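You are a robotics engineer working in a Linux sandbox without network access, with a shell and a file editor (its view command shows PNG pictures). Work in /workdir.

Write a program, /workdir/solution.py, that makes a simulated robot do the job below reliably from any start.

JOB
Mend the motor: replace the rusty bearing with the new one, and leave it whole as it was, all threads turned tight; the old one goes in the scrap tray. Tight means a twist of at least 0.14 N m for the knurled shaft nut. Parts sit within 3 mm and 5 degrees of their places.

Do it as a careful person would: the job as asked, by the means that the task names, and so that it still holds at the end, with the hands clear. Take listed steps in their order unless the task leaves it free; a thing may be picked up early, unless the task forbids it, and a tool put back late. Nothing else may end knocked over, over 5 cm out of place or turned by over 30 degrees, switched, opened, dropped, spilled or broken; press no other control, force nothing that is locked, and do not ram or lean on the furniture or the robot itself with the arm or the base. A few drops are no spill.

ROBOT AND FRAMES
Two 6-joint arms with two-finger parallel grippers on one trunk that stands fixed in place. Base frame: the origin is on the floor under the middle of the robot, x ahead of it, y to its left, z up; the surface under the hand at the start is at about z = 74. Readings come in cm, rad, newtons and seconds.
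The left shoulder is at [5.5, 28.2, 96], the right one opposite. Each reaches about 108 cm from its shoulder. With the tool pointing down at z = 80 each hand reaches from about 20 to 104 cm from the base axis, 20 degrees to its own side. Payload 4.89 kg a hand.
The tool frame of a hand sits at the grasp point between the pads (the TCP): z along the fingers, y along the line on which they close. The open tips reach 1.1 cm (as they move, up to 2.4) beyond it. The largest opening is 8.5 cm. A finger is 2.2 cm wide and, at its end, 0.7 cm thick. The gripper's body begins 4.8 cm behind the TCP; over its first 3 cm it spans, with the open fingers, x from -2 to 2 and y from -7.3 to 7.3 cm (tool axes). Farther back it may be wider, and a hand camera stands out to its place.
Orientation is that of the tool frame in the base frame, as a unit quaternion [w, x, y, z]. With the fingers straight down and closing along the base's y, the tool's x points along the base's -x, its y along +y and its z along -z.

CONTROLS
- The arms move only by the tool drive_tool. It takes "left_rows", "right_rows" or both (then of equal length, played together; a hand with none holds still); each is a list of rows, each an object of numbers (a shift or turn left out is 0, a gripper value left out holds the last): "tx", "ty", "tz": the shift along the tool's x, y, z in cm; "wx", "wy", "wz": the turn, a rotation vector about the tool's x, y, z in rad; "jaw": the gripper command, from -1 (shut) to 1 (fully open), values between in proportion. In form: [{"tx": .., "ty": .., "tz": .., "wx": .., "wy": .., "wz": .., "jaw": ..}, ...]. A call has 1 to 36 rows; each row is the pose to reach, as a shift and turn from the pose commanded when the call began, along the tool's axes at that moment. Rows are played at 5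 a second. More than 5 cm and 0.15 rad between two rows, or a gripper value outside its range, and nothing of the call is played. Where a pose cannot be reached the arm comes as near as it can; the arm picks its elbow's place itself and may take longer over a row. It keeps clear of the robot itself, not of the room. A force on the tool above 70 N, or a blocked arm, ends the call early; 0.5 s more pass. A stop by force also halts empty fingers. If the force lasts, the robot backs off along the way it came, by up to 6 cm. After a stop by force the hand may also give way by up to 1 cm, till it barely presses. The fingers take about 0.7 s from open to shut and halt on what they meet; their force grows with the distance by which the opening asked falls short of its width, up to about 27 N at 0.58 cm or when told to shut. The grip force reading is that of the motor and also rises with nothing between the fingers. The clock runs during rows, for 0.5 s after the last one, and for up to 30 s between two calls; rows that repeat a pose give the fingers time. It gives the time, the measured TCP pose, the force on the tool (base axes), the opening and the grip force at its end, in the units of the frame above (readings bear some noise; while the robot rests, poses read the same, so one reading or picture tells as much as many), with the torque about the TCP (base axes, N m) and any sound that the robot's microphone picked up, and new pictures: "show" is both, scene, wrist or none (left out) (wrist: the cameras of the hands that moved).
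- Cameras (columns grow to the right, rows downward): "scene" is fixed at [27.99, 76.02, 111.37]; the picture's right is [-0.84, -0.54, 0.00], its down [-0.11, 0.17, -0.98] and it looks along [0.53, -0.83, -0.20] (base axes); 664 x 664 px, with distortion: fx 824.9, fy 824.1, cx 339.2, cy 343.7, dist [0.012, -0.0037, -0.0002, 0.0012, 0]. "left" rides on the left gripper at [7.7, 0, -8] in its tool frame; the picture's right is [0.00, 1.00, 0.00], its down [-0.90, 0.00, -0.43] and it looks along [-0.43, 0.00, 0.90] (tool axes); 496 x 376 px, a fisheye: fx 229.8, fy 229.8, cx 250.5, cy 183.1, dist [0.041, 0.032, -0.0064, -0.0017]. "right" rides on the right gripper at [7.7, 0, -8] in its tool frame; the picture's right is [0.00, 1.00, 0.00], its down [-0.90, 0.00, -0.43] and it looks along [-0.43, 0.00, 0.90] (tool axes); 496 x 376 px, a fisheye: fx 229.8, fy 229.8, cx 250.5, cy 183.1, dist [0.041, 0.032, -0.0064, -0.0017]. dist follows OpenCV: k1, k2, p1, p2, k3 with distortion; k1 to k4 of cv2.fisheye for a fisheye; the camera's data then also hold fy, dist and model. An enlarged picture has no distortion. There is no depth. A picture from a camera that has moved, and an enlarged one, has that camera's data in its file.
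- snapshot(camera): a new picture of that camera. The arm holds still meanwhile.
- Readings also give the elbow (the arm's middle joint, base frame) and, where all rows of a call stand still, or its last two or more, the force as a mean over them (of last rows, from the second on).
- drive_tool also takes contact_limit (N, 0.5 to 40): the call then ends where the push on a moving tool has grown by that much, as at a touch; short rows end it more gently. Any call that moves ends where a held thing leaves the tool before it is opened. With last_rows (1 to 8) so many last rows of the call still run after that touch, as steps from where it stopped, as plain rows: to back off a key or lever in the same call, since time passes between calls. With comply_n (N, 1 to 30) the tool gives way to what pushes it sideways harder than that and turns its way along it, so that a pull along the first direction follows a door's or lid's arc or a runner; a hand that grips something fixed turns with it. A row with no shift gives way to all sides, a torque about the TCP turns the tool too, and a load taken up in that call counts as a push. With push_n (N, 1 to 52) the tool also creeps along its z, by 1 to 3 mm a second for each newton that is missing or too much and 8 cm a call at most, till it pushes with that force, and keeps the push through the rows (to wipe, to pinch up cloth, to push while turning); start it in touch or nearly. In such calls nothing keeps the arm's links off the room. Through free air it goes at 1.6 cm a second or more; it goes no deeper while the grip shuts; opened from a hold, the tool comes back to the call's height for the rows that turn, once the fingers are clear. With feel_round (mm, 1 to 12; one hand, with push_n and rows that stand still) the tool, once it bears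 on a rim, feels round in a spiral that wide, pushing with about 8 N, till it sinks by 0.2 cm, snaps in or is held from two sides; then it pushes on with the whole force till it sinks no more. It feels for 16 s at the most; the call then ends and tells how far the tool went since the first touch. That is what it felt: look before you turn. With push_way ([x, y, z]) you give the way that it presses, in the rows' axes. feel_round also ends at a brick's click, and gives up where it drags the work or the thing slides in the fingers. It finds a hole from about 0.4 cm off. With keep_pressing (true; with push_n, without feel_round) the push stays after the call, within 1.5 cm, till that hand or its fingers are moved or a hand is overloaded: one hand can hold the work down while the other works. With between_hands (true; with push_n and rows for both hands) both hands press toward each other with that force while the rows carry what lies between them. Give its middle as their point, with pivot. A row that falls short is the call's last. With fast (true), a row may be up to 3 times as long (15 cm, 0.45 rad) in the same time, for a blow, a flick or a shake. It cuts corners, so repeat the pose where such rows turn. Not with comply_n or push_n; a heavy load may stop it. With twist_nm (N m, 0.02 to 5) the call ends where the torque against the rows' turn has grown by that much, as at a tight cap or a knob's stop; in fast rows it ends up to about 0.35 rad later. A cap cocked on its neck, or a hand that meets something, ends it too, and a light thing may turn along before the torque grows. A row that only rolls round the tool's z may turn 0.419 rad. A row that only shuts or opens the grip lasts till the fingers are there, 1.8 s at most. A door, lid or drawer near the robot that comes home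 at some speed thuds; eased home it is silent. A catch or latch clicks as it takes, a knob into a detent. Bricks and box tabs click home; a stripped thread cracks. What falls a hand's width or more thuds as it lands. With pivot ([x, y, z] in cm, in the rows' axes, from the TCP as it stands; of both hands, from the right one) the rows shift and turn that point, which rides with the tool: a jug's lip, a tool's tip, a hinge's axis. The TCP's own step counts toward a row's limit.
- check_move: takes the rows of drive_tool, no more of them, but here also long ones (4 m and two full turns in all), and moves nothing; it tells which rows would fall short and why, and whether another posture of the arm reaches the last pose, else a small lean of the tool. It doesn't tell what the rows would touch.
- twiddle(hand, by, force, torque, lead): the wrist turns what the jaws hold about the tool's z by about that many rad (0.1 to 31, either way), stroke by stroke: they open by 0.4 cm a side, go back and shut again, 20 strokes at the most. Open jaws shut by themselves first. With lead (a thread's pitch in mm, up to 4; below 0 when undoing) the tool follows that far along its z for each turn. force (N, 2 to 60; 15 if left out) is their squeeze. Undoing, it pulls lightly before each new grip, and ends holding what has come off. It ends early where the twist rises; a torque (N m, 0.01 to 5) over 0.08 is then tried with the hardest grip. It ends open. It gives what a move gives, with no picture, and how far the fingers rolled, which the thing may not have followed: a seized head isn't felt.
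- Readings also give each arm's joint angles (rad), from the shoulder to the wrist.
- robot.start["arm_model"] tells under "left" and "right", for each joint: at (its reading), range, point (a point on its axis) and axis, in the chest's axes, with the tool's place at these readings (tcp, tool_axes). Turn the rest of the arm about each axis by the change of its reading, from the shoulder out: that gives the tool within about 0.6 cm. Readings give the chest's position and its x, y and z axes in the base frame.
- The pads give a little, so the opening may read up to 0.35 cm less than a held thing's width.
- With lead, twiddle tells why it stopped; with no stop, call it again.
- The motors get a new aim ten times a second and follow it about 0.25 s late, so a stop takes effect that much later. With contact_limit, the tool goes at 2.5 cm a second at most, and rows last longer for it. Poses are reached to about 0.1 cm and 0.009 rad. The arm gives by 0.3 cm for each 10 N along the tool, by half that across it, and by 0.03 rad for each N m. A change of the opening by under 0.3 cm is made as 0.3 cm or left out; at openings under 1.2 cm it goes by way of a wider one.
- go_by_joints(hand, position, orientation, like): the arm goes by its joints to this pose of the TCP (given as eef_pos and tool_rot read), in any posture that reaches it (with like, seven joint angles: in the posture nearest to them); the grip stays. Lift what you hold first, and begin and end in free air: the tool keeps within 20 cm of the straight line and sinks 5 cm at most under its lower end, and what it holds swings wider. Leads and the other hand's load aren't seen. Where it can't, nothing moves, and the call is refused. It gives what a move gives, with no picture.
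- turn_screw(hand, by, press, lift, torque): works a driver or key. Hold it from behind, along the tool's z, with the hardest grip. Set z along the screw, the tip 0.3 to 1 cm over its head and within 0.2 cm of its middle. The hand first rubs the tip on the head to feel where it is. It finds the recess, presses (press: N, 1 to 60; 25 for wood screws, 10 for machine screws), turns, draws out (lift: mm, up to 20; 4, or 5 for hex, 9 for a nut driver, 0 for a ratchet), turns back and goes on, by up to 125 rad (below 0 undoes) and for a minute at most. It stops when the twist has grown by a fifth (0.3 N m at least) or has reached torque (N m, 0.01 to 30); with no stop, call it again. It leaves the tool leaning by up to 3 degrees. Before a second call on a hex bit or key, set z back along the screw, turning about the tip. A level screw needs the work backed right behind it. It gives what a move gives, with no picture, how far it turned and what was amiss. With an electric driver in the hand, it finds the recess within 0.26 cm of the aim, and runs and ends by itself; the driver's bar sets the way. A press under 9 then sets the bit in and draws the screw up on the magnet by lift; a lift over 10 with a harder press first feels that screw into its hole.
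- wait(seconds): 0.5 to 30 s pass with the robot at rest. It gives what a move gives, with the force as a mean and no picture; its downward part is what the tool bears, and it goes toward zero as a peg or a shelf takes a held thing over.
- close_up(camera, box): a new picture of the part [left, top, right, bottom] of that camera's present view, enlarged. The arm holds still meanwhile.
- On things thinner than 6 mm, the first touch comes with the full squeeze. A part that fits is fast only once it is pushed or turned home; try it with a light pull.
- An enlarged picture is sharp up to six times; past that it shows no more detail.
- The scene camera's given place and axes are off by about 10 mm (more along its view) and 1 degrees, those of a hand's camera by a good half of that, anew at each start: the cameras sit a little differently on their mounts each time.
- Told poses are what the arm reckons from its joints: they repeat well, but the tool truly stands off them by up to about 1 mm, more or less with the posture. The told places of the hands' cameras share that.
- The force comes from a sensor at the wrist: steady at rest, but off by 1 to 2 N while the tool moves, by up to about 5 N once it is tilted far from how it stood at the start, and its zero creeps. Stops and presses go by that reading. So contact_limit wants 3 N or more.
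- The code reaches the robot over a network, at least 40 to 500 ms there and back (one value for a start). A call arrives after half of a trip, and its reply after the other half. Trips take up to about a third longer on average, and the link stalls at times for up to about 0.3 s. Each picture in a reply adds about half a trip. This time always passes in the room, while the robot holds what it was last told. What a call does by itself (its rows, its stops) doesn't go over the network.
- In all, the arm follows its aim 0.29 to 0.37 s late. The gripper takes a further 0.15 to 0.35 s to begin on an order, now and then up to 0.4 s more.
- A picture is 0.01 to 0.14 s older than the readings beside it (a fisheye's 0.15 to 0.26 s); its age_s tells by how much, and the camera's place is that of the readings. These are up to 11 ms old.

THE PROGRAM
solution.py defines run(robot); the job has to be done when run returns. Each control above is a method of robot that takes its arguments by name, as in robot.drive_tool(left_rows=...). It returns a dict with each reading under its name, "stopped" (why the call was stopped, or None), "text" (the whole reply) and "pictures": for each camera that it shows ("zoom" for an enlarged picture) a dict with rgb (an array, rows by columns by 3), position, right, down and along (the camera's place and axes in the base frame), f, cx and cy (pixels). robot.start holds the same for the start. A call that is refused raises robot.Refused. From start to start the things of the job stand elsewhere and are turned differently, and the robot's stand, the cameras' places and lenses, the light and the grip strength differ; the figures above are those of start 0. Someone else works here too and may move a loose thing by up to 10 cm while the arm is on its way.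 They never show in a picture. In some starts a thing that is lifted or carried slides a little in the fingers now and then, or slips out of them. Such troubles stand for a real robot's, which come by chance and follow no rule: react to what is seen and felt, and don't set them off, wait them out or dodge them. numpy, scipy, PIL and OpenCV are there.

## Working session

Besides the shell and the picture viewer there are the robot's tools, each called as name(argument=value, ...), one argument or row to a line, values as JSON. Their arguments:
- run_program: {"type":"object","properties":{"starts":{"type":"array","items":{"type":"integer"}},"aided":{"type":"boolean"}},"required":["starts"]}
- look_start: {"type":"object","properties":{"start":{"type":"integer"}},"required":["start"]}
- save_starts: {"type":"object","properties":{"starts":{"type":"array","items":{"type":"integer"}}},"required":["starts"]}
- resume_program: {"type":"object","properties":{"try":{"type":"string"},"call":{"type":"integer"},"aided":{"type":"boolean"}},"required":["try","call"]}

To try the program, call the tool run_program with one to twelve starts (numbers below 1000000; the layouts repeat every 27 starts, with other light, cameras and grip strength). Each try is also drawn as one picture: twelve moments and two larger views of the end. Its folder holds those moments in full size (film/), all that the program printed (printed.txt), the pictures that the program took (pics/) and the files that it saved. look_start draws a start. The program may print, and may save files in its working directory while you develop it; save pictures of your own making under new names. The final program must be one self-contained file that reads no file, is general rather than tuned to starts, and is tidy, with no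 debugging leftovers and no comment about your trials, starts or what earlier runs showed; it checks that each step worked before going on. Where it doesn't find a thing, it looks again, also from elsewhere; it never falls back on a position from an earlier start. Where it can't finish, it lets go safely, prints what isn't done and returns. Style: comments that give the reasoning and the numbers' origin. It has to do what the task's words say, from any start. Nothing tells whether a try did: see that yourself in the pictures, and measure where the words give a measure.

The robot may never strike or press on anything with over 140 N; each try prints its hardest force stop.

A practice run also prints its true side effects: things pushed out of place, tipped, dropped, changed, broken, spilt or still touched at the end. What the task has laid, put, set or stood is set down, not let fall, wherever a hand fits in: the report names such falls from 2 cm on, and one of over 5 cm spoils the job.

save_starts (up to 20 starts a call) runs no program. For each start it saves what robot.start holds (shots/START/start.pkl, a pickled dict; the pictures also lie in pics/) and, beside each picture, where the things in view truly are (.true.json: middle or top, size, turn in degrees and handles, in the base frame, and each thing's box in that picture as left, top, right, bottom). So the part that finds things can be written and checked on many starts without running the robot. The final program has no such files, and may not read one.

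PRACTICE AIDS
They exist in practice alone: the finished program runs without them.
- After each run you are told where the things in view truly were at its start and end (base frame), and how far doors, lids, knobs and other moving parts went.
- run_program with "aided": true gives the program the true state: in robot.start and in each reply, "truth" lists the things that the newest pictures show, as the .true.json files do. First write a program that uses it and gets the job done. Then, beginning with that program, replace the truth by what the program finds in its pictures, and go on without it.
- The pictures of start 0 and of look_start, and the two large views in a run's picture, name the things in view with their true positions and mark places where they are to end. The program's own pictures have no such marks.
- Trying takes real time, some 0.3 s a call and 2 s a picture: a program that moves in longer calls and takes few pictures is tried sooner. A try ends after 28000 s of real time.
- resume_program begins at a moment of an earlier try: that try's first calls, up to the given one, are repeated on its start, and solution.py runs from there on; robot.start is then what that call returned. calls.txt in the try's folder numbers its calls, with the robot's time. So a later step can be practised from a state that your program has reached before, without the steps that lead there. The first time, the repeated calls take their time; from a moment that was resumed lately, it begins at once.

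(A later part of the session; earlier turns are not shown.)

```bash
cd /workdir; cat src/60_handling.py
```

```text
# --------------------------------------------------------------------------------------
# Moving about, finding parts, picking them up and putting them down
# --------------------------------------------------------------------------------------

YAWS = np.arange(-10, 11) * 0.25  # the wrist rolls a good 2.5 rad either way
TILT_LIMITS = -0.45, 1.1  # beyond these the camera or the hand's back comes too near the bench
TILTS = np.r_[-0.45:1:0.15, 1.1]
RIGHTS_ITSELF = 0.35  # every part falls onto its base from this lean; the least stable does from 0.68


class Handler:
    def __init__(self, robot):
        self.robot, self.scene = robot, Scene()
        self.left, self.right = Arm(robot, 'left'), Arm(robot, 'right')
        self.arm = self.left  # the one at work; the other keeps out of the way
        self.last_seen, self.missed = {}, []  # where each lost part was; tool poses of failed grips

    # Travel

    def safe(self, pose, opening=None):
        """The pose, raised as far as it takes to be 1 cm clear of everything."""
        arm, rises = self.arm, np.arange(0, 32, 0.5)
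        room = arm.clearance(pose, opening or arm.opening, self.scene.hazards(), rises[:, None] * Z, arm.load_hull())
        blocked = np.flatnonzero(room < 1)
        return pose.shifted(Z * (rises[blocked[-1]] + 0.5 if len(blocked) else 0))

    def feasible(self, pose, opening=None):
        """The safe pose nearest to this one that the arm reaches, or None."""
        inward = unit(at_height(self.arm.base - pose.p, 0))
        tries = (self.safe(pose.shifted(inward * step), opening) for step in range(0, 40, 2))
        return next((each for each in tries if self.arm.reaches(each)), None)

    def travel(self, goal):
        """Go up, across and down.  A load stays as low as is safe, where a slip does least harm."""
        arm = self.arm
        start, angles = arm.pose, np.array([angles_of(arm.pose.R), angles_of(goal.R)])
        n = int(max(apart(start.p, goal.p) / 2.2, np.abs(angles[1] - angles[0]).sum() / 0.12)) + 1
        path = []
        for s in np.linspace(0, 1, n + 1):
            point = start.p + s * (goal.p - start.p)
            if arm.load is not None:
                point[2] = min(start.p[2], goal.p[2])
            pose = Pose(point, attitude(*(angles[0] + s * (angles[1] - angles[0]))))
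            path.append(self.feasible(pose) or self.safe(pose))
        heights = [max(pose.p[2] for pose in path[max(i - 1, 0):i + 2]) for i in range(n + 1)]
        path = [Pose(at_height(pose.p, z), pose.R) for pose, z in zip(path, heights)]
        above = self.safe(goal)
        arrived = arm.follow([self.safe(start)] + (path if n > 1 else []) + [above])
        if arrived and above.p[2] > goal.p[2]:
            arrived = arm.follow([goal], contact_limit=6)
        if not arrived:
            raise Mishap(f'the {arm.side} hand was held up on its way')

    def withdraw(self):
        """Take the working hand up and back to its own side."""
        rest = Pose(at_height(self.arm.base + X * 44, self.scene.top + 30), DOWN)
        if apart(self.arm.pose.p, rest.p) > 2:
            self.travel(rest)

    def use(self, arm):
        if arm is not self.arm:
            self.withdraw()
            self.arm = arm

    def arm_for(self, point):
        """The left arm wherever it can both pick and lift, else the right; a slanted hand reaches farther."""
        for tilt, arm in product((0, TILT_LIMITS[0]), (self.left, self.right)):
            if all(arm.reaches(Pose(point + Z * rise, attitude(0, tilt))) for rise in (2, 13)):
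                return arm
        return None

    # Looking

    def overview(self, point, height, yaw=0.0):
        """A wide picture from about this far over a place; None if it shows no bench."""
        pose = self.feasible(Pose(at_height(point, self.scene.top + height), attitude(yaw)), OPEN)
        if pose is None:
            return None
        self.travel(pose)
        if self.arm.load is None:
            self.arm.grip(OPEN)
        view = self.arm.snapshot()
        if view.bench is None:
            return None
        self.scene.learn(view)
        return view

    def calibrate(self, part, pose):
        """Find how the camera truly sits, on a part of known height; its pose, or None.

        Turning the hand round the part tells the camera's place from the part's.  Near and far
        views tell a turn of the camera from a shift, and views from the side show its roll.
        """
        arm, middle, shots = self.arm, part.middle(pose), []
        for x, y, rise, yaw in ((-5, 8, 13, 0), (-5, -8, 13, 0), (-1, 0, 7, 1.45), (-1, 0, 7, -1.45), (-1, 0, 7, 0)):
            goal = self.feasible(Pose(middle + turn(Z * yaw) @ [x, y, rise], attitude(yaw)))
            if goal is None:
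                continue
            self.travel(goal)
            view = arm.close_up(middle, part.span + 3.5)
            found, score = fit_uncalibrated(part, view, pose, 3)
            if score > GOOD_FIT:
                shots.append((view.pose * arm.fix.inverse(), view.pose.local(part.middle(found))))

        def misfit(unknowns):
            # The arm stands off by up to 0.1, a picture's depth is 6 times as unsure, and the
            # task puts the camera's error at about 0.5 cm (more along its view) and 0.01 rad.
            fix, target = Pose(unknowns[:3], turn(unknowns[3:6])), at_height(unknowns[6:], middle[2])
            errors = [((told * fix).local(target) - seen, unit(seen)) for told, seen in shots]
            errors = [(error - 0.83 * ray * (error @ ray)) / 0.05 for error, ray in errors]
            return np.concatenate(errors + [unknowns[:3] / [0.5, 0.5, 0.9], unknowns[3:6] / 0.01])

        while len(shots) >= 4:
            solution = least_squares(misfit, np.r_[np.zeros(6), middle[:2]])
            misses = np.abs(solution.fun[:-6]).reshape(-1, 3).max(1)
            if misses.max() < 4:
                arm.fix, arm.calibrated = Pose(solution.x[:3], turn(solution.x[3:6])), True
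                return part.placed(at_height(solution.x[6:], middle[2]), pose.R)
            del shots[misses.argmax()]
        return None

    def look_at(self, part, pose, avoid=None):
        """A close-up from over the part, with a yaw that is well away from 'avoid'."""
        arm, scene, middle, options = self.arm, self.scene, part.middle(pose), []
        # Look as the hand will grip, so that errors cancel; but both blades show best from the side.
        wish = wrap(heading(pose.R[:, 0]) + np.pi / 2, np.pi) if part is PROPELLER else self.yaw_for(part, pose)
        blockers, back = scene.things(part), 0 if pose.lean < 0.25 else 2.5
        for yaw, (rise, tilt) in product(np.r_[wish, YAWS[::2]], ((0, 0), (5, 0), (0, TILT_LIMITS[0]))):
            R, distance = attitude(yaw, tilt), part.height / 2 + (9 if part is PROPELLER else 6) + rise
            tool = self.safe(Pose(middle - R[:, 2] * distance - level(yaw) * back, R))
            if arm.reaches(tool) and (avoid is None or abs(wrap(yaw - avoid)) > 0.9):
                eye = arm.camera(tool).p
                covered = hidden(part.outline(pose, eye, 16)[0], eye, blockers).mean()
                options.append((covered + 0.15 * abs(yaw - wish) + 0.015 * tool.p[2] + 2 * abs(tilt), tool))
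        if not options:
            raise Mishap(f'the {arm.side} hand cannot get over the {part.name}')
        self.travel(min(options, key=lambda option: option[0])[1])
        arm.grip(max(arm.asked, 2 * part.radius + 1.4))
        return arm.close_up(middle, part.span + part.height / 2 + 2)

    def fit_on_shaft(self, part, view, R):
        """The part, if the view shows it threaded on the shaft at any height."""
        scene = self.scene
        guesses = [Pose(scene.on_axis(part.seat), R @ spin) for spin in spins(part)]
        rises = np.arange(-0.2, SHAFT_TOP + 0.4 - part.seat, 0.07)[:, None] * Z
        pose, score = fit(part, view, guesses, rises, scene.things(part), leeway((0.02, 0.02, 0.3), 0.01, 0.1), 3)
        return pose if score > GOOD_FIT else None

    def fit_lying(self, part, view, point, radius, known=np.eye(3)):
        """The part, in whatever way it lies, if the view shows it near this point; and the fit's quality."""
        scene, ray, best = self.scene, unit(view.pose.p - point), (None, GOOD_FIT)
        blockers, shifts = scene.things(part), disc(radius, 0.14 * np.sqrt(part.span))

        def resting(R, height):
            return part.placed(point + ray * (scene.top + height + part.sag(R) - point[2]) / ray[2], R)

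        # First as it was or upside down, then any way on the ground, then caught higher up on another thing.
        rounds = [([part.placed(point, R @ spin) for R in part.either_way(known) for spin in spins(part)], 0.04)]
        for height in (0.3, 2.5, 5, 7.5, 10):
            if height < 1 or gap(part.middle(resting(np.eye(3), height)), blockers) < part.span + 0.5:
                rounds.append(([resting(R, height) for R in attitudes(part)], 0.2))
        for guesses, lean in rounds:
            pose, score = fit(part, view, guesses, shifts, blockers, leeway(0.4, lean, 0.2), 8)
            if score > best[1] and scene.bears(part, pose):
                best = part.righted(pose), score
            if best[1] > SURE_FIT:
                break
        return best

    def inspect(self, part, pose):
        """Measure a part from close by; None if it is not where it was thought to be."""
        scene = self.scene
        if scene.on_shaft(part, pose):
            self.use(self.left)
            R = turn(Z * heading(pose.R[:, 0]))
            return self.fit_on_shaft(part, self.look_at(part, pose), R)
        arm = self.arm_for(part.middle(pose))
        if arm is None:
            return None
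        self.use(arm)
        if not arm.calibrated:
            self.overview(pose.p, 16)
            pose = self.calibrate(part, pose)
            if pose is None:
                return None
        views = [self.look_at(part, pose)]
        pose, _ = self.fit_lying(part, views[0], part.middle(pose), 2, pose.R)
        if pose is None:
            return None
        blockers, play = scene.things(part), leeway(0.3, 0.1, 0.1)
        if scene.lies_flat(part, pose):
            # The ground's height is better known than the depth that one picture gives.
            ray = unit(views[0].pose.p - part.middle(pose))
            pose = pose.shifted(ray * (scene.floor_under(pose.p) - pose.p[2]) / ray[2])
            return Pose(pose.p, turn(Z * heading(pose.R[:, 0])))
        # Anything else gets a second view, which settles its height and which end is its top.
        views.append(self.look_at(part, pose, avoid=arm.yaw))
        cuts = [view.aimed(part.middle(pose), part.span + 2.5, 40 / np.sqrt(part.span)) for view in views]
        guesses = [pose, self.fit_lying(part, views[1], part.middle(pose), 1.5, pose.R)[0]]
        guesses = [part.placed(part.middle(guess), R) for guess in guesses if guess for R in part.either_way(guess.R)]
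        guesses = [refine(part, guess, cuts, blockers, play) for guess in guesses]
        scores = [np.mean([quality(part, guess, cut, blockers) for cut in cuts]) for guess in guesses]
        return part.righted(guesses[np.argmax(scores)]) if max(scores) > 0.75 * GOOD_FIT else None

    def sightings(self, part, view, shun):
        """Whatever passes for the part in a wide picture and in close-ups from the same place, best first."""
        found = []
        for point in self.scene.suspects(part, view):
            pose, score = self.fit_lying(part, self.arm.close_up(point, part.span + 4), point, 2.5)
            if pose is not None and (shun is None or apart(pose.p, shun) > 5):
                found.append((pose, score))
                if score > SURE_FIT and pose.lean < 0.25:  # seen edge-on it is a mere oblong, and never sure
                    break
        return [pose for pose, _ in sorted(found, key=lambda entry: -entry[1])]

    def search(self, part, shun=None):
        """Look from several sides, first round where the part was last, then over the whole bench; or None."""
        print(f'Looking for the {part.name}.')
        scene, motor = self.scene, self.scene.motor.p
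        last = self.last_seen.get(part, motor)
        lookouts = [(last - X * 3, 19, 0), (last, 19, -1.5), (last, 19, 1.5)]
        lookouts += [(motor + [x, y, 0], height, yaw) for x, y, height, yaw in (
            (-8, -25, 24, 0), (-5, 25, 24, 0), (4, 12, 17, -1.8), (4, -12, 17, 1.8), (-14, 0, 20, 0),
            (-10, 45, 24, 1.2), (-10, 55, 24, 0), (-10, -40, 24, -1.2), (-10, -60, 24, 0))]
        for point, height, yaw in lookouts:
            self.use(self.left if point[1] > -25 else self.right)
            view = self.overview(point, height, yaw)
            if view is None:
                continue
            threaded = apart(point, motor) < 15 and self.fit_on_shaft(
                part, self.arm.close_up(scene.on_axis(part.seat + 2), part.span + 3), np.eye(3))
            for pose in [threaded] if threaded else self.sightings(part, view, shun)[:2]:
                scene.where[part] = pose
                pose = self.inspect(part, pose)
                del scene.where[part]
                if pose is not None:
                    return pose
        return None

    def locate(self, part):
        """Where the part is right now."""
        where, pose = self.scene.where, None
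        if part in where and len(self.missed) % 4 == 3:  # what cannot be gripped may be a look-alike
            doubted = where.pop(part)
            where[part] = self.search(part, doubted.p) or doubted
        if part in where:
            pose = self.inspect(part, where[part])
            self.last_seen[part] = where.pop(part).p
        pose = pose or self.search(part)
        if pose is None:
            raise Stuck(f'the {part.name} is nowhere to be seen within reach')
        where[part] = pose
        return pose

    # Picking up

    @staticmethod
    def yaw_for(part, pose):
        """The likely yaw of the grip: along the blades, or with the camera at a fallen part's top."""
        if part is PROPELLER:
            return wrap(heading(pose.R[:, 0]) + 0.4, np.pi) - 0.4
        if np.sin(pose.lean) < 0.25:
            return 0.0
        yaw = heading(-pose.axis)
        return yaw if abs(yaw) < YAWS[-1] else wrap(yaw, np.pi)

    @staticmethod
    def holds(part, pose):
        """Where the fingers may close: place, heading of the pads, roll, width, depths of the tips, cost."""
        middle, width, on_side = part.middle(pose), 2 * part.radius, abs(pose.axis[2]) < 0.3
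        usual = finger_reach(width) - part.hold + part.height / 2
        depths = usual - np.array([0, 0.2, 0.4]) if pose.lean < 0.2 else (1.0, 0.55, 0.3)
        if part is PROPELLER:
            line = heading(pose.R[:, 0])
            for skew, roll in product((0, -0.25, 0.25), (0, -0.2, 0.2)):
                yield middle, line + skew, roll, part.height if on_side else width, depths, 3 * abs(skew) + 4 * abs(roll)
            for (r, w, h), blade in product(BLADE[2:4], (-1, 1)):  # by a blade, which only serves to move it
                _, across, rise = np.abs(turn(-Z * line) @ pose.R @ [0, blade * w, h])
                yield middle + pose.R[:, 0] * blade * r, line, 0, 2 * across, rise + np.array([0.9, 0.5, 0.3, 0.15]), 4
        elif np.sin(pose.lean) < 0.2:
            for line in np.arange(12) * np.pi / 12:
                yield middle, line, 0, width, depths, 0
        else:
            for roll in (0, -0.3, 0.3) if on_side else [0]:
                yield middle, heading(pose.axis), roll, width, depths, 4 * abs(roll)
            if on_side and part is not CAP:  # by its faces, which only serves to move it
                yield middle, heading(pose.axis) + np.pi / 2, 0, part.height, depths, 6

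    def grasps(self, part, pose):
        """Ways to take a part, as (cost, tool pose, width between the fingers)."""
        for place, line, roll, width, depths, penalty in self.holds(part, pose):
            yaws = [yaw for yaw in wrap(line + np.array([0, np.pi])) if abs(yaw) < YAWS[-1] + 0.2]
            for yaw, tilt in product(yaws, TILTS):
                # The tilt that would stand the part upright, and the lean that would be left.
                R = attitude(yaw, tilt, roll)
                needed = np.arctan2(pose.axis @ R[:, 0], -pose.axis @ R[:, 2])
                needed = wrap(needed - 0.3, np.pi) + 0.3 if part.reversible else needed
                left = abs(needed - np.clip(needed, *TILT_LIMITS))
                cost = penalty + 4 * max(left - RIGHTS_ITSELF, 0) + abs(tilt) + 1.5 * min(abs(needed), 1.5)
                cost += 2 * sum(apart(place, other.p) < 2 and abs(R[:, 1] @ other.R[:, 1]) > 0.98 for other in self.missed)
                for aside, (rank, depth) in product((0, 0.4, -0.4, 0.8, -0.8), enumerate(depths)):
                    tool = Pose(place + R @ [aside, 0, depth - finger_reach(width)], R)
                    yield cost + 0.15 * abs(yaw + 0.1) + abs(aside) + 0.3 * rank, tool, width

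    def plan_grasp(self, part, pose):
        """The cheapest grasp that has room, with wide margins if possible: tool pose, width, opening."""
        arm, things, blades = self.arm, self.scene.things(part), part.solids(pose)[1:]
        options = sorted(self.grasps(part, pose), key=lambda option: option[0])
        # The last margin is the error of the map itself: the fingers go in by feel and stop at a touch.
        for spare, margin, dearest in ((1.4, 0.5, 0.6), (0.8, 0.2, 2), (1.2, 0.3, 20), (0.6, 0.05, 20), (0.5, -0.25, 20)):
            ground = [Solid(slab.pose, *(slab.half + [margin, margin, 0])) for slab in self.scene.ground()]
            for cost, tool, width in options:
                if cost > options[0][0] + dearest:
                    break
                way_in = [-tool.axis * back + Z * up for back, up in ((0, 0), (1.5, 0), (3, 0), (4.5, 0), (4.5, 3), (4.5, 7))]
                if (all(arm.clearance(tool, each, ground)[0] > 0.04 for each in (width, width + spare))
                        and arm.clearance(tool, width + spare, things + blades, way_in).min() > min(margin, spare / 2)
                        and arm.clearance(tool, width, things)[0] > margin
                        and arm.reaches(tool) and arm.reaches(self.safe(tool.shifted(way_in[3])))):
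                    return tool, width, width + spare
        self.missed.append(pose)
        raise Mishap(f'there is no room to grip the {part.name}')

    def close_on(self, part, width):
        """Grip the part that is between the fingers."""
        arm = self.arm
        # 1.1 short of its width gives the full squeeze, and after a slip the fingers stay off the shaft.
        arm.grip(max(width - 1.1, 0))
        if not 0.9 * width - 0.35 < arm.opening < width + 0.35:  # facets and soft pads read less
            arm.release()
            raise Mishap(f'the fingers did not close on the {part.name}')
        # The pads centre the part, and turn its bore till it lies along them or square to them.
        held = arm.pose.inverse() * self.scene.where.pop(part)
        squared = unit(held.axis * ([1, 0, 1] if abs(held.axis[1]) < 0.7 else Y))
        arm.load, arm.held = part, part.placed(part.middle(held) * [1, 0, 1], turn(np.cross(held.axis, squared)) @ held.R)

    def pick(self, part):
        """Pick up a part that has just been located."""
        arm = self.arm
        tool, width, opening = self.plan_grasp(part, self.scene.where[part])
        before = tool.shifted(-tool.axis * 4.5)
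        arm.grip(opening)
        self.travel(before)
        self.missed.append(tool)
        arm.follow([tool], contact_limit=5)
        if np.linalg.norm(arm.pose.p - tool.p) > 0.35:
            arm.follow([before])
            raise Mishap(f'the fingers met something on their way to the {part.name}')
        self.close_on(part, width)
        self.missed.clear()
        if tool.axis[2] > -0.99:  # a slanted grip comes out the way it went in
            arm.follow([before], contact_limit=15)

    def check_load(self):
        """Measure how the part sits in the fingers, as it may have slid or swung; gives the view."""
        arm, part = self.arm, self.arm.load
        view = arm.close_up((arm.pose * arm.held)(Z * part.height / 3), part.span + part.height / 2 + 1.5)
        middle, R = part.middle(arm.pose * arm.held), arm.pose.R
        down = np.arange(-0.2, part.height / 2 + 2, 0.05)[:, None] * -Z
        anywhere = (disc(part.height / 2 + 1.4, 0.1) @ turn(X * np.pi / 2).T + Z * 0.5) @ R.T  # between the pads
        best, found = GOOD_FIT, None
        # One view hardly tells a shift along its own line, so the plainer story gets a head start.
        for handicap, shifts, swings, loose in ((0.0, down, [0], 0.04), (0.05, anywhere, [0], 0.2),
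                                                (0.07, anywhere, np.arange(-12, 13) * 0.25, 0.2)):
            guesses = [part.placed(middle, R @ turn(Y * swing) @ arm.held.R @ spin)
                       for swing in swings for spin in spins(part) if spin[0, 0] > 0.85]
            play = leeway((loose, 0.1, 0.2), (0.02, loose / 2), 0.1, R)
            pose, score = fit(part, view, guesses, shifts, self.scene.things(), play)
            if score - handicap > best:
                best, found = score - handicap, pose
            if best > 0.74:
                break
        if found is None:
            arm.drive([{}])  # raises if the fingers have closed on nothing meanwhile
            return None
        arm.held = arm.pose.inverse() * found
        return view

    # Putting down

    def bench_spots(self, part):
        """Free places on the bench and their costs: near the motor, and far from the edges."""
        scene = self.scene
        spots = scene.on_axis(0) + disc(45, 1.5)
        distance, inland = np.linalg.norm(spots - scene.on_axis(0), axis=1), look_up(scene.inland, spots)
        good = (distance > 9 + part.radius) & (inland > 5) & (look_up(depth_of(scene.free), spots) > part.radius + 2)
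        good &= gap(spots + Z, scene.things()) > part.radius + 3
        return spots[good], (distance + 1.2 * np.maximum(15 - inland, 0))[good]

    def plan_rest(self, spots, costs, taker=None):
        """A tool pose that sets the load on one of the spots, as upright as can be; or None."""
        arm, part, scene = self.arm, self.arm.load, self.scene
        hull, tips = arm.held(part.hull()), hand_balls(arm.opening)[0][hand_balls(arm.opening)[1] == 0]
        things, ground, room = scene.things(), scene.ground(), depth_of(scene.free)
        if taker is not None:
            good = [taker.reaches(Pose(spot + unit(spot - taker.base) * 2 + Z * 14, DOWN)) for spot in spots]
            spots, costs = spots[good], costs[good]
        options = []
        for tilt, roll in [(tilt, 0) for tilt in TILTS] + [(0, 0.6), (0, -0.6)]:
            lean = part.righted(Pose(np.zeros(3), attitude(0, tilt, roll) @ arm.held.R)).lean
            cost = 80 * max(lean - RIGHTS_ITSELF, 0) + 25 * lean + 8 * abs(tilt) + 20 * abs(roll)
            for yaw in np.r_[arm.yaw, YAWS]:
                R = attitude(yaw, tilt, roll)
                offset = at_height(-R @ part.middle(arm.held), -(np.vstack([hull, tips]) @ R[2]).min())
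                options.append((cost + 4 * abs(yaw - arm.yaw), Pose(offset, R)))
        pairs = np.add.outer([cost for cost, _ in options], costs)
        ups, hopeless = np.arange(0, 12, 2)[:, None] * Z, set()
        for i, k in zip(*np.unravel_index(np.argsort(pairs, axis=None), pairs.shape)):
            tool = options[i][1].shifted(spots[k])
            if i in hopeless or not arm.reaches(tool) or not arm.reaches(tool.shifted(Z * 13)):
                continue
            if arm.clearance(tool, arm.opening, ground[:1])[0] < -0.01:
                hopeless.add(i)
            elif ((part is not PROPELLER or look_up(room, tool(hull)).min() > 1.5)
                  and gap(tool(hull) + ups[:, None], things).min() > (2.5 if part is PROPELLER else 1.5)
                  and arm.clearance(tool, arm.opening + 1.4, things, ups).min() > 0.9):
                return tool
        return None

    def set_down(self, rest, height, colour):
        """Take the load to a planned rest on ground of this height and colour; false if it is not fit."""
        arm, part, scene = self.arm, self.arm.load, self.scene
        planned = arm.held
        self.travel(self.safe(rest))
        view = self.check_load()
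        spot = at_height(part.middle(rest * planned), scene.top + height)
        if view is not None:
            points = spot + disc(part.radius + 0.8, 0.4)
            points = points[view.visible(points, part.solids(arm.pose * arm.held)) & view.past_hand(points)]
            if len(points) > 10:
                masks = colour_masks(sample(view.rgb, view.project(points)[None]), view.bench)
                if masks[colour].mean() < 0.75:
                    scene.free &= np.linalg.norm(scene.cells - at_height(spot, 0), axis=-1) > part.radius + 1
                    return False
            if planned.axis @ arm.held.axis < np.cos(RIGHTS_ITSELF):
                return False

        def clearance():
            points = np.vstack([arm.held(part.hull()), hand_balls(arm.opening)[0]])
            return arm.pose(points)[:, 2].min() - spot[2]

        arm.lower(clearance())
        if clearance() > 0.6 and self.check_load() is not None and clearance() > 0.6:
            scene.free &= np.linalg.norm(scene.cells - at_height(spot, 0), axis=-1) > part.radius + 1
            return False
        pose = part.righted(arm.pose * arm.held)
        R = turn(Z * heading(pose.R[:, 0])) if pose.lean < 0.7 else pose.R
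        arm.release()
        scene.where[part] = part.placed(at_height(part.middle(pose), spot[2] + part.sag(R)), R)
        return True

    def park(self, taker=None):
        """Set the load down on a free part of the bench that the taker reaches too."""
        for _ in range(4):
            rest = self.plan_rest(*self.bench_spots(self.arm.load), taker or self.left)
            if rest is None:
                self.overview(self.scene.motor.p + [-6, 10, 0], 20)
            elif self.set_down(rest, 0, TEAL):
                return
        raise Stuck(f'there is no place to set down the {self.arm.load.name}')

    def recover(self):
        """After a mishap: note where a lost part went, or set down one that is still held."""
        arm, part, scene = self.arm, self.arm.load, self.scene
        if part is None:
            return
        arm.read(self.robot.wait(seconds=1))  # for the fingers to close, or a fallen part to come to rest
        if not arm.empty:
            self.park()
            return
        arm.load = None
        arm.grip(2 * part.radius + 1.4)
        self.last_seen[part] = arm.pose.p
        if apart(arm.pose.p, scene.motor.p) < 1:  # most likely it slid down the shaft
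            scene.where[part] = Pose(scene.on_axis(part.seat), turn(Z * heading((arm.pose * arm.held).R[:, 0])))
```

```bash
cd /workdir; cat src/00_head.py src/10_geometry.py src/20_parts.py
```

```text
"""Replace the rusty bearing of a motor with the new one.

The cap, nut, propeller and bell come off the shaft and are set down on the bench, the rusty
bearing goes into the scrap tray, and everything goes back on over the new bearing.  Parts are
found by fitting their edges to pictures of the hand cameras, and seated by feel.  Each step
begins and ends with a look, so a part that has slipped or been moved is simply found again.
"""
from itertools import product

import cv2
import numpy as np
from scipy.optimize import least_squares
from scipy.spatial.transform import Rotation

# --------------------------------------------------------------------------------------
# Geometry (cm and rad throughout)
# --------------------------------------------------------------------------------------

X, Y, Z = np.eye(3)
DOWN = np.diag([-1.0, 1.0, -1.0])  # fingers straight down, closing along the base's y


def turn(vector):
    """Rotation matrix of a rotation vector."""
    return Rotation.from_rotvec(vector).as_matrix()


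def unit(vectors):
    return vectors / np.maximum(np.linalg.norm(vectors, axis=-1, keepdims=True), 1e-9)


def wrap(angle, period=2 * np.pi):
    """The equivalent angle nearest to zero."""
    return (angle + period / 2) % period - period / 2


def heading(vector):
    return float(np.arctan2(vector[1], vector[0]))


def level(angle):
    """Horizontal unit vector of a heading."""
    return np.array([np.cos(angle), np.sin(angle), 0.0])


def at_height(point, z):
    return np.array([point[0], point[1], z])


def apart(a, b):
    """Horizontal distance."""
    return float(np.hypot(a[0] - b[0], a[1] - b[1]))


def disc(radius, step):
    """Horizontal offsets on a grid that cover a disc."""
    ticks = np.arange(-(radius // step), radius // step + 1) * step
    points = np.stack(np.meshgrid(ticks, ticks, [0.0]), -1).reshape(-1, 3)
    return points[np.linalg.norm(points, axis=1) <= radius + 1e-6]


def attitude(yaw, tilt=0.0, roll=0.0):
    """A tool orientation.  At yaw 0 the camera is on the robot's side; a tilt above 0 raises it."""
    return turn(Z * yaw) @ DOWN @ turn(Y * tilt) @ turn(X * roll)


def angles_of(R):
    """The yaw, tilt and roll that give this tool orientation."""
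    return Rotation.from_matrix(DOWN @ R).as_euler('ZYX') * [-1, 1, 1]


def finger_reach(opening):
    """How far the tips stand past the TCP.  They swing on links 5.75 long: 1.1 open, 2.4 shut."""
    return np.sqrt(5.75 ** 2 - (opening / 2 - 0.55) ** 2) - 3.3


class Pose:
    """A frame: origin p, and the axes as the columns of R."""

    def __init__(self, p, R=np.eye(3)):
        self.p, self.R = np.array(p, float), np.array(R, float)

    def __call__(self, local):
        return local @ self.R.T + self.p

    def __mul__(self, other):
        return Pose(self(other.p), self.R @ other.R)

    def local(self, points):
        return (points - self.p) @ self.R

    def inverse(self):
        return Pose(self.local(np.zeros(3)), self.R.T)

    def shifted(self, by):
        return Pose(self.p + by, self.R)

    @property
    def axis(self):
        return self.R[:, 2]

    @property
    def lean(self):
        """Angle between the frame's z and straight up."""
        return float(np.arccos(np.clip(self.R[2, 2], -1, 1)))


class Solid:
    """A box (three half sizes) or a cylinder along its z (radius and half height)."""

    def __init__(self, pose, *half):
        self.pose, self.half = pose, np.array(half, float)

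    def distance(self, points):
        """Signed distance, below zero inside."""
        q = np.abs(self.pose.local(points))
        if len(self.half) == 2:
            q = np.stack([np.hypot(q[..., 0], q[..., 1]), q[..., 2]], -1)
        q = q - self.half
        return np.linalg.norm(np.maximum(q, 0), axis=-1) + np.minimum(q.max(-1), 0)


def gap(points, solids):
    """Distance of each point from the nearest solid."""
    nearest = np.full(points.shape[:-1], np.inf)
    for solid in solids:
        nearest = np.minimum(nearest, solid.distance(points))
    return nearest


def hidden(points, eye, solids):
    """Which points the solids hide from the eye (only the nearest 14 cm are tested)."""
    steps = np.r_[0.15:4:0.3, 4:14:0.5]
    along = points[:, None] + unit(eye - points)[:, None] * steps[:, None]
    return gap(along, solids).min(1) < 0.03


# --------------------------------------------------------------------------------------
# The parts.  Their shapes were measured in calibrated close-ups.
# --------------------------------------------------------------------------------------

TEAL, BLUE, RED, ORANGE, BROWN, GREY = range(6)


class Part:
    """A turned part.  Its frame lies in the middle of its underside, z along the bore.

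    profile: (radius, height) corners of its convex outline, from the bottom to the top.
    rings:   (radius, height, side) circles on the top (side 1) or on the bottom (-1).
    tints:   (radius, height, side, colour) circles of plain colour; side 0 is the rim, and side 2
             lies inside and counts from everywhere.  The first one's colour is the one to look for.
    seat:    height of its underside over the bench when it is on the motor.
    hold:    height of the TCP over its underside when it is gripped from above.
    period:  turn about the bore after which it looks the same (0 if it looks round).
    strokes: straight edges (from, to, side) that show this turn; side 0 always shows.
    """

    def __init__(self, name, profile, rings, tints, seat, hold, period=0.0, strokes=(), reversible=False):
        self.name, self.rings, self.tints, self.colour = name, rings, tints, tints[0][3]
        self.seat, self.hold, self.period, self.strokes = seat, hold, period, strokes
        self.reversible = reversible  # the same upside down
        self.profile = np.array(profile, float)
        self.radius, self.height = self.profile.max(0)
        self.span = max([self.radius] + [np.hypot(*end[:2]) for _, end, _ in strokes])
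        along = unit(np.diff(self.profile, axis=0))
        self.normals = np.c_[along[:, 1], -along[:, 0]]

    def middle(self, pose):
        return pose(Z * self.height / 2)

    def placed(self, middle, R):
        return Pose(middle - R[:, 2] * self.height / 2, R)

    def sag(self, R):
        """How far the lowest point lies under the middle in this attitude."""
        r, z = np.vstack([self.profile, (0, 0)]).T
        body = np.max(r * np.hypot(R[2, 0], R[2, 1]) - (z - self.height / 2) * R[2, 2])
        return float(max(body, self.span * abs(R[2, 0])))

    def righted(self, pose):
        """Of two poses that look alike, the one that is nearer to upright."""
        if self.reversible and pose.axis[2] < 0:
            return self.placed(self.middle(pose), pose.R * [1, -1, -1])
        return pose

    def either_way(self, R):
        """The attitude, and the same upside down if that looks different."""
        return [R] if self.reversible else [R, R * [1, -1, -1]]

    def solids(self, pose):
        middle = Pose(self.middle(pose), pose.R)
        blades = [Solid(middle, self.span, 1.2, 0.45)] if self.span > self.radius else []
        return [Solid(middle, self.radius, self.height / 2)] + blades

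    def hull(self):
        """Points all round the part, in its own frame, for tests of room."""
        rims = [level(a) * r + Z * z for r, z in self.profile for a in np.arange(8) * np.pi / 4]
        return np.unique(rims + [end for _, end, side in self.strokes if side == 0], axis=0)

    def outline(self, pose, eye, count):
        """Points and directions of the edges that face the eye, 'count' to the full round."""
        seen = pose.local(eye)
        out, height, bearing = np.hypot(seen[0], seen[1]), seen[2], heading(seen)
        # A cone of the profile faces the eye where reach * cos(angle - bearing) > limit.
        reach = self.normals[:, 0] * out
        limit = (self.normals * self.profile[:-1]).sum(1) - self.normals[:, 1] * height
        spacing = 2 * np.pi * np.sqrt(self.radius * self.span) / count
        points, directions = [], []

        def circle(radius, z, visible):
            n = int(count * np.sqrt(radius / self.span))
            angles = (np.arange(n) + 0.5) * 2 * np.pi / n
            angles = angles[visible(np.cos(angles))] + bearing
            c, s = np.cos(angles), np.sin(angles)
            points.append(np.c_[radius * c, radius * s, np.full(len(c), z)])
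            directions.append(np.c_[-s, c, 0 * c])

        def line(a, b, step):
            n = max(1, int(round(np.linalg.norm(b - a) / step)))
            points.append(a + (b - a) * (np.arange(n)[:, None] + 0.5) / n)
            directions.append(np.tile(unit(b - a), (n, 1)))

        for i in range(1, len(self.profile) - 1):
            # A sharp corner shows wherever one of its faces does, a blunt one only as a rim.
            join = np.logical_or if self.normals[i - 1] @ self.normals[i] < 0.5 else np.logical_xor
            circle(*self.profile[i], lambda c: join(reach[i - 1] * c > limit[i - 1], reach[i] * c > limit[i]))
        for i in np.flatnonzero(np.abs(reach) > np.abs(limit)):
            for side in (-1, 1):
                way = level(bearing + side * np.arccos(limit[i] / reach[i]))
                line(*[way * r + Z * z for r, z in self.profile[i:i + 2]], spacing)
        for radius, z, side in self.rings:
            if (height - z) * side > 0.25 * out:
                circle(radius, z, np.isfinite)
        for a, b, side in self.strokes:
            if side == 0 or (height - a[2]) * side > 0.25 * out:
                line(a, b, 3 * spacing if side else spacing)
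        return pose(np.concatenate(points)), np.concatenate(directions) @ pose.R.T

    def patches(self, pose, eye):
        """Points of plain colour that face the eye, and their colours."""
        radius, z, side, colour = np.repeat(np.array(self.tints, float), 12, axis=0).T
        angles = np.arange(len(z)) * np.pi / 6
        outward = np.c_[np.cos(angles), np.sin(angles), 0 * z]
        points = outward * radius[:, None] + Z * z[:, None]
        normals = np.where(side[:, None] == 0, outward, Z * side[:, None])
        sight = unit(pose.local(eye) - points)
        square = (normals * sight).sum(1)
        # Bright metal is grey only where it mirrors the ceiling rather than the bench.
        skyward = (2 * square[:, None] * normals - sight) @ pose.R[2] > 0.2
        facing = (side == 2) | ((square > 0.25) & (skyward | (colour != GREY)))
        blades = [(x * way, 0, self.height / 2) for x in np.arange(3, self.span - 0.5, 0.5) for way in (-1, 1)]
        points = np.vstack([points[facing]] + blades)
        return pose(points), np.r_[colour[facing], [self.colour] * len(blades)].astype(int)


def tube(radius, height):
    return [(0, 0), (radius, 0), (radius, height), (0, height)]


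def both_faces(height, *circles):
    """The same rings or tints on the top and on the bottom."""
    return [(r, z, side, *rest) for r, *rest in circles for z, side in ((0, -1), (height, 1))]


def window_edges():
    """The eight dark windows in the bell's top."""
    corners = np.array([[1.5, -0.3, 3.6], [2.4, -0.3, 3.6], [2.4, 0.3, 3.6], [1.5, 0.3, 3.6]])
    windows = [corners @ turn(Z * k * np.pi / 4).T for k in range(8)]
    return [(window[i - 1], window[i], 1) for window in windows for i in range(4)]


# Stations along a twisted blade: radius, half width and half rise.
BLADE = [(1.4, 0.73, 0.37), (3, 1.13, 0.46), (5, 1.3, 0.4), (6.5, 1.16, 0.3), (8, 1.02, 0.2), (9.5, 0.58, 0.08), (10, 0.2, 0.03)]


def blade_edges():
    rims = [[np.array([blade * r, blade * side * w, 0.6 + side * h]) for r, w, h in BLADE]
            for blade in (-1, 1) for side in (-1, 1)]
    tips = [np.linspace(rims[k][-1], rims[k + 1][-1], 4) for k in (0, 2)]
    return [(a, b, 0) for rim in rims + tips for a, b in zip(rim, rim[1:])]


# On a small part the fingertips reach 2.41 past the TCP, so a hold of 2.55 keeps them just
# clear of the bench.  The nut's hold keeps them over the blades, the bell's keeps the palm
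# over the shaft.
CAP = Part('spinner cap', [(0, 0), (1.1, 0), (1.1, 0.9), (0.95, 1.6), (0.3, 2.3), (0, 2.3)], [],
           [(0.85, 0.4, 2, RED), (0.7, 1.3, 2, RED), (0.2, 1.9, 2, RED)], seat=10.5, hold=2.75)
NUT = Part('shaft nut', [(0, 0.4), (1.5, 0.4), (1.5, 1.4), (0, 1.4)], [(0.44, 1.4, 1), (0.44, 0, -1), (0.7, 0, -1)],
           [(0.8, 1.4, 1, GREY), (1.05, 1.4, 1, GREY), (1.2, 0.4, -1, GREY), (1.5, 0.7, 0, GREY), (1.5, 1.1, 0, GREY)],
           seat=9.0, hold=2.8)
PROPELLER = Part('propeller', tube(1.3, 1.2), both_faces(1.2, (0.44,)), both_faces(1.2, (0.9, GREY)),
                 seat=7.8, hold=2.6, period=np.pi, strokes=blade_edges(), reversible=True)
BELL = Part('motor bell', tube(2.75, 3.6), [(0.44, 3.6, 1), (2.45, 0, -1)],
            [(1.0, 3.6, 1, BLUE), (2.57, 3.6, 1, BLUE), (2.75, 1.8, 0, BLUE), (2.6, 0, -1, BLUE)],
            seat=4.2, hold=3.2, period=np.pi / 4, strokes=window_edges())
RACES = both_faces(1.0, (0.44,), (0.66,), (1.15,))
OLD = Part('rusty bearing', tube(1.4, 1.0), RACES,
           both_faces(1.0, (0.55, BROWN), (1.27, BROWN)) + [(1.4, 0.5, 0, BROWN)], seat=6.2, hold=2.55, reversible=True)
NEW = Part('new bearing', tube(1.4, 1.0), RACES,
           both_faces(1.0, (0.8, BLUE), (1.0, BLUE), (1.27, GREY)) + [(1.4, 0.3, 0, GREY), (1.4, 0.7, 0, GREY)],
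           seat=6.2, hold=2.55, reversible=True)
```

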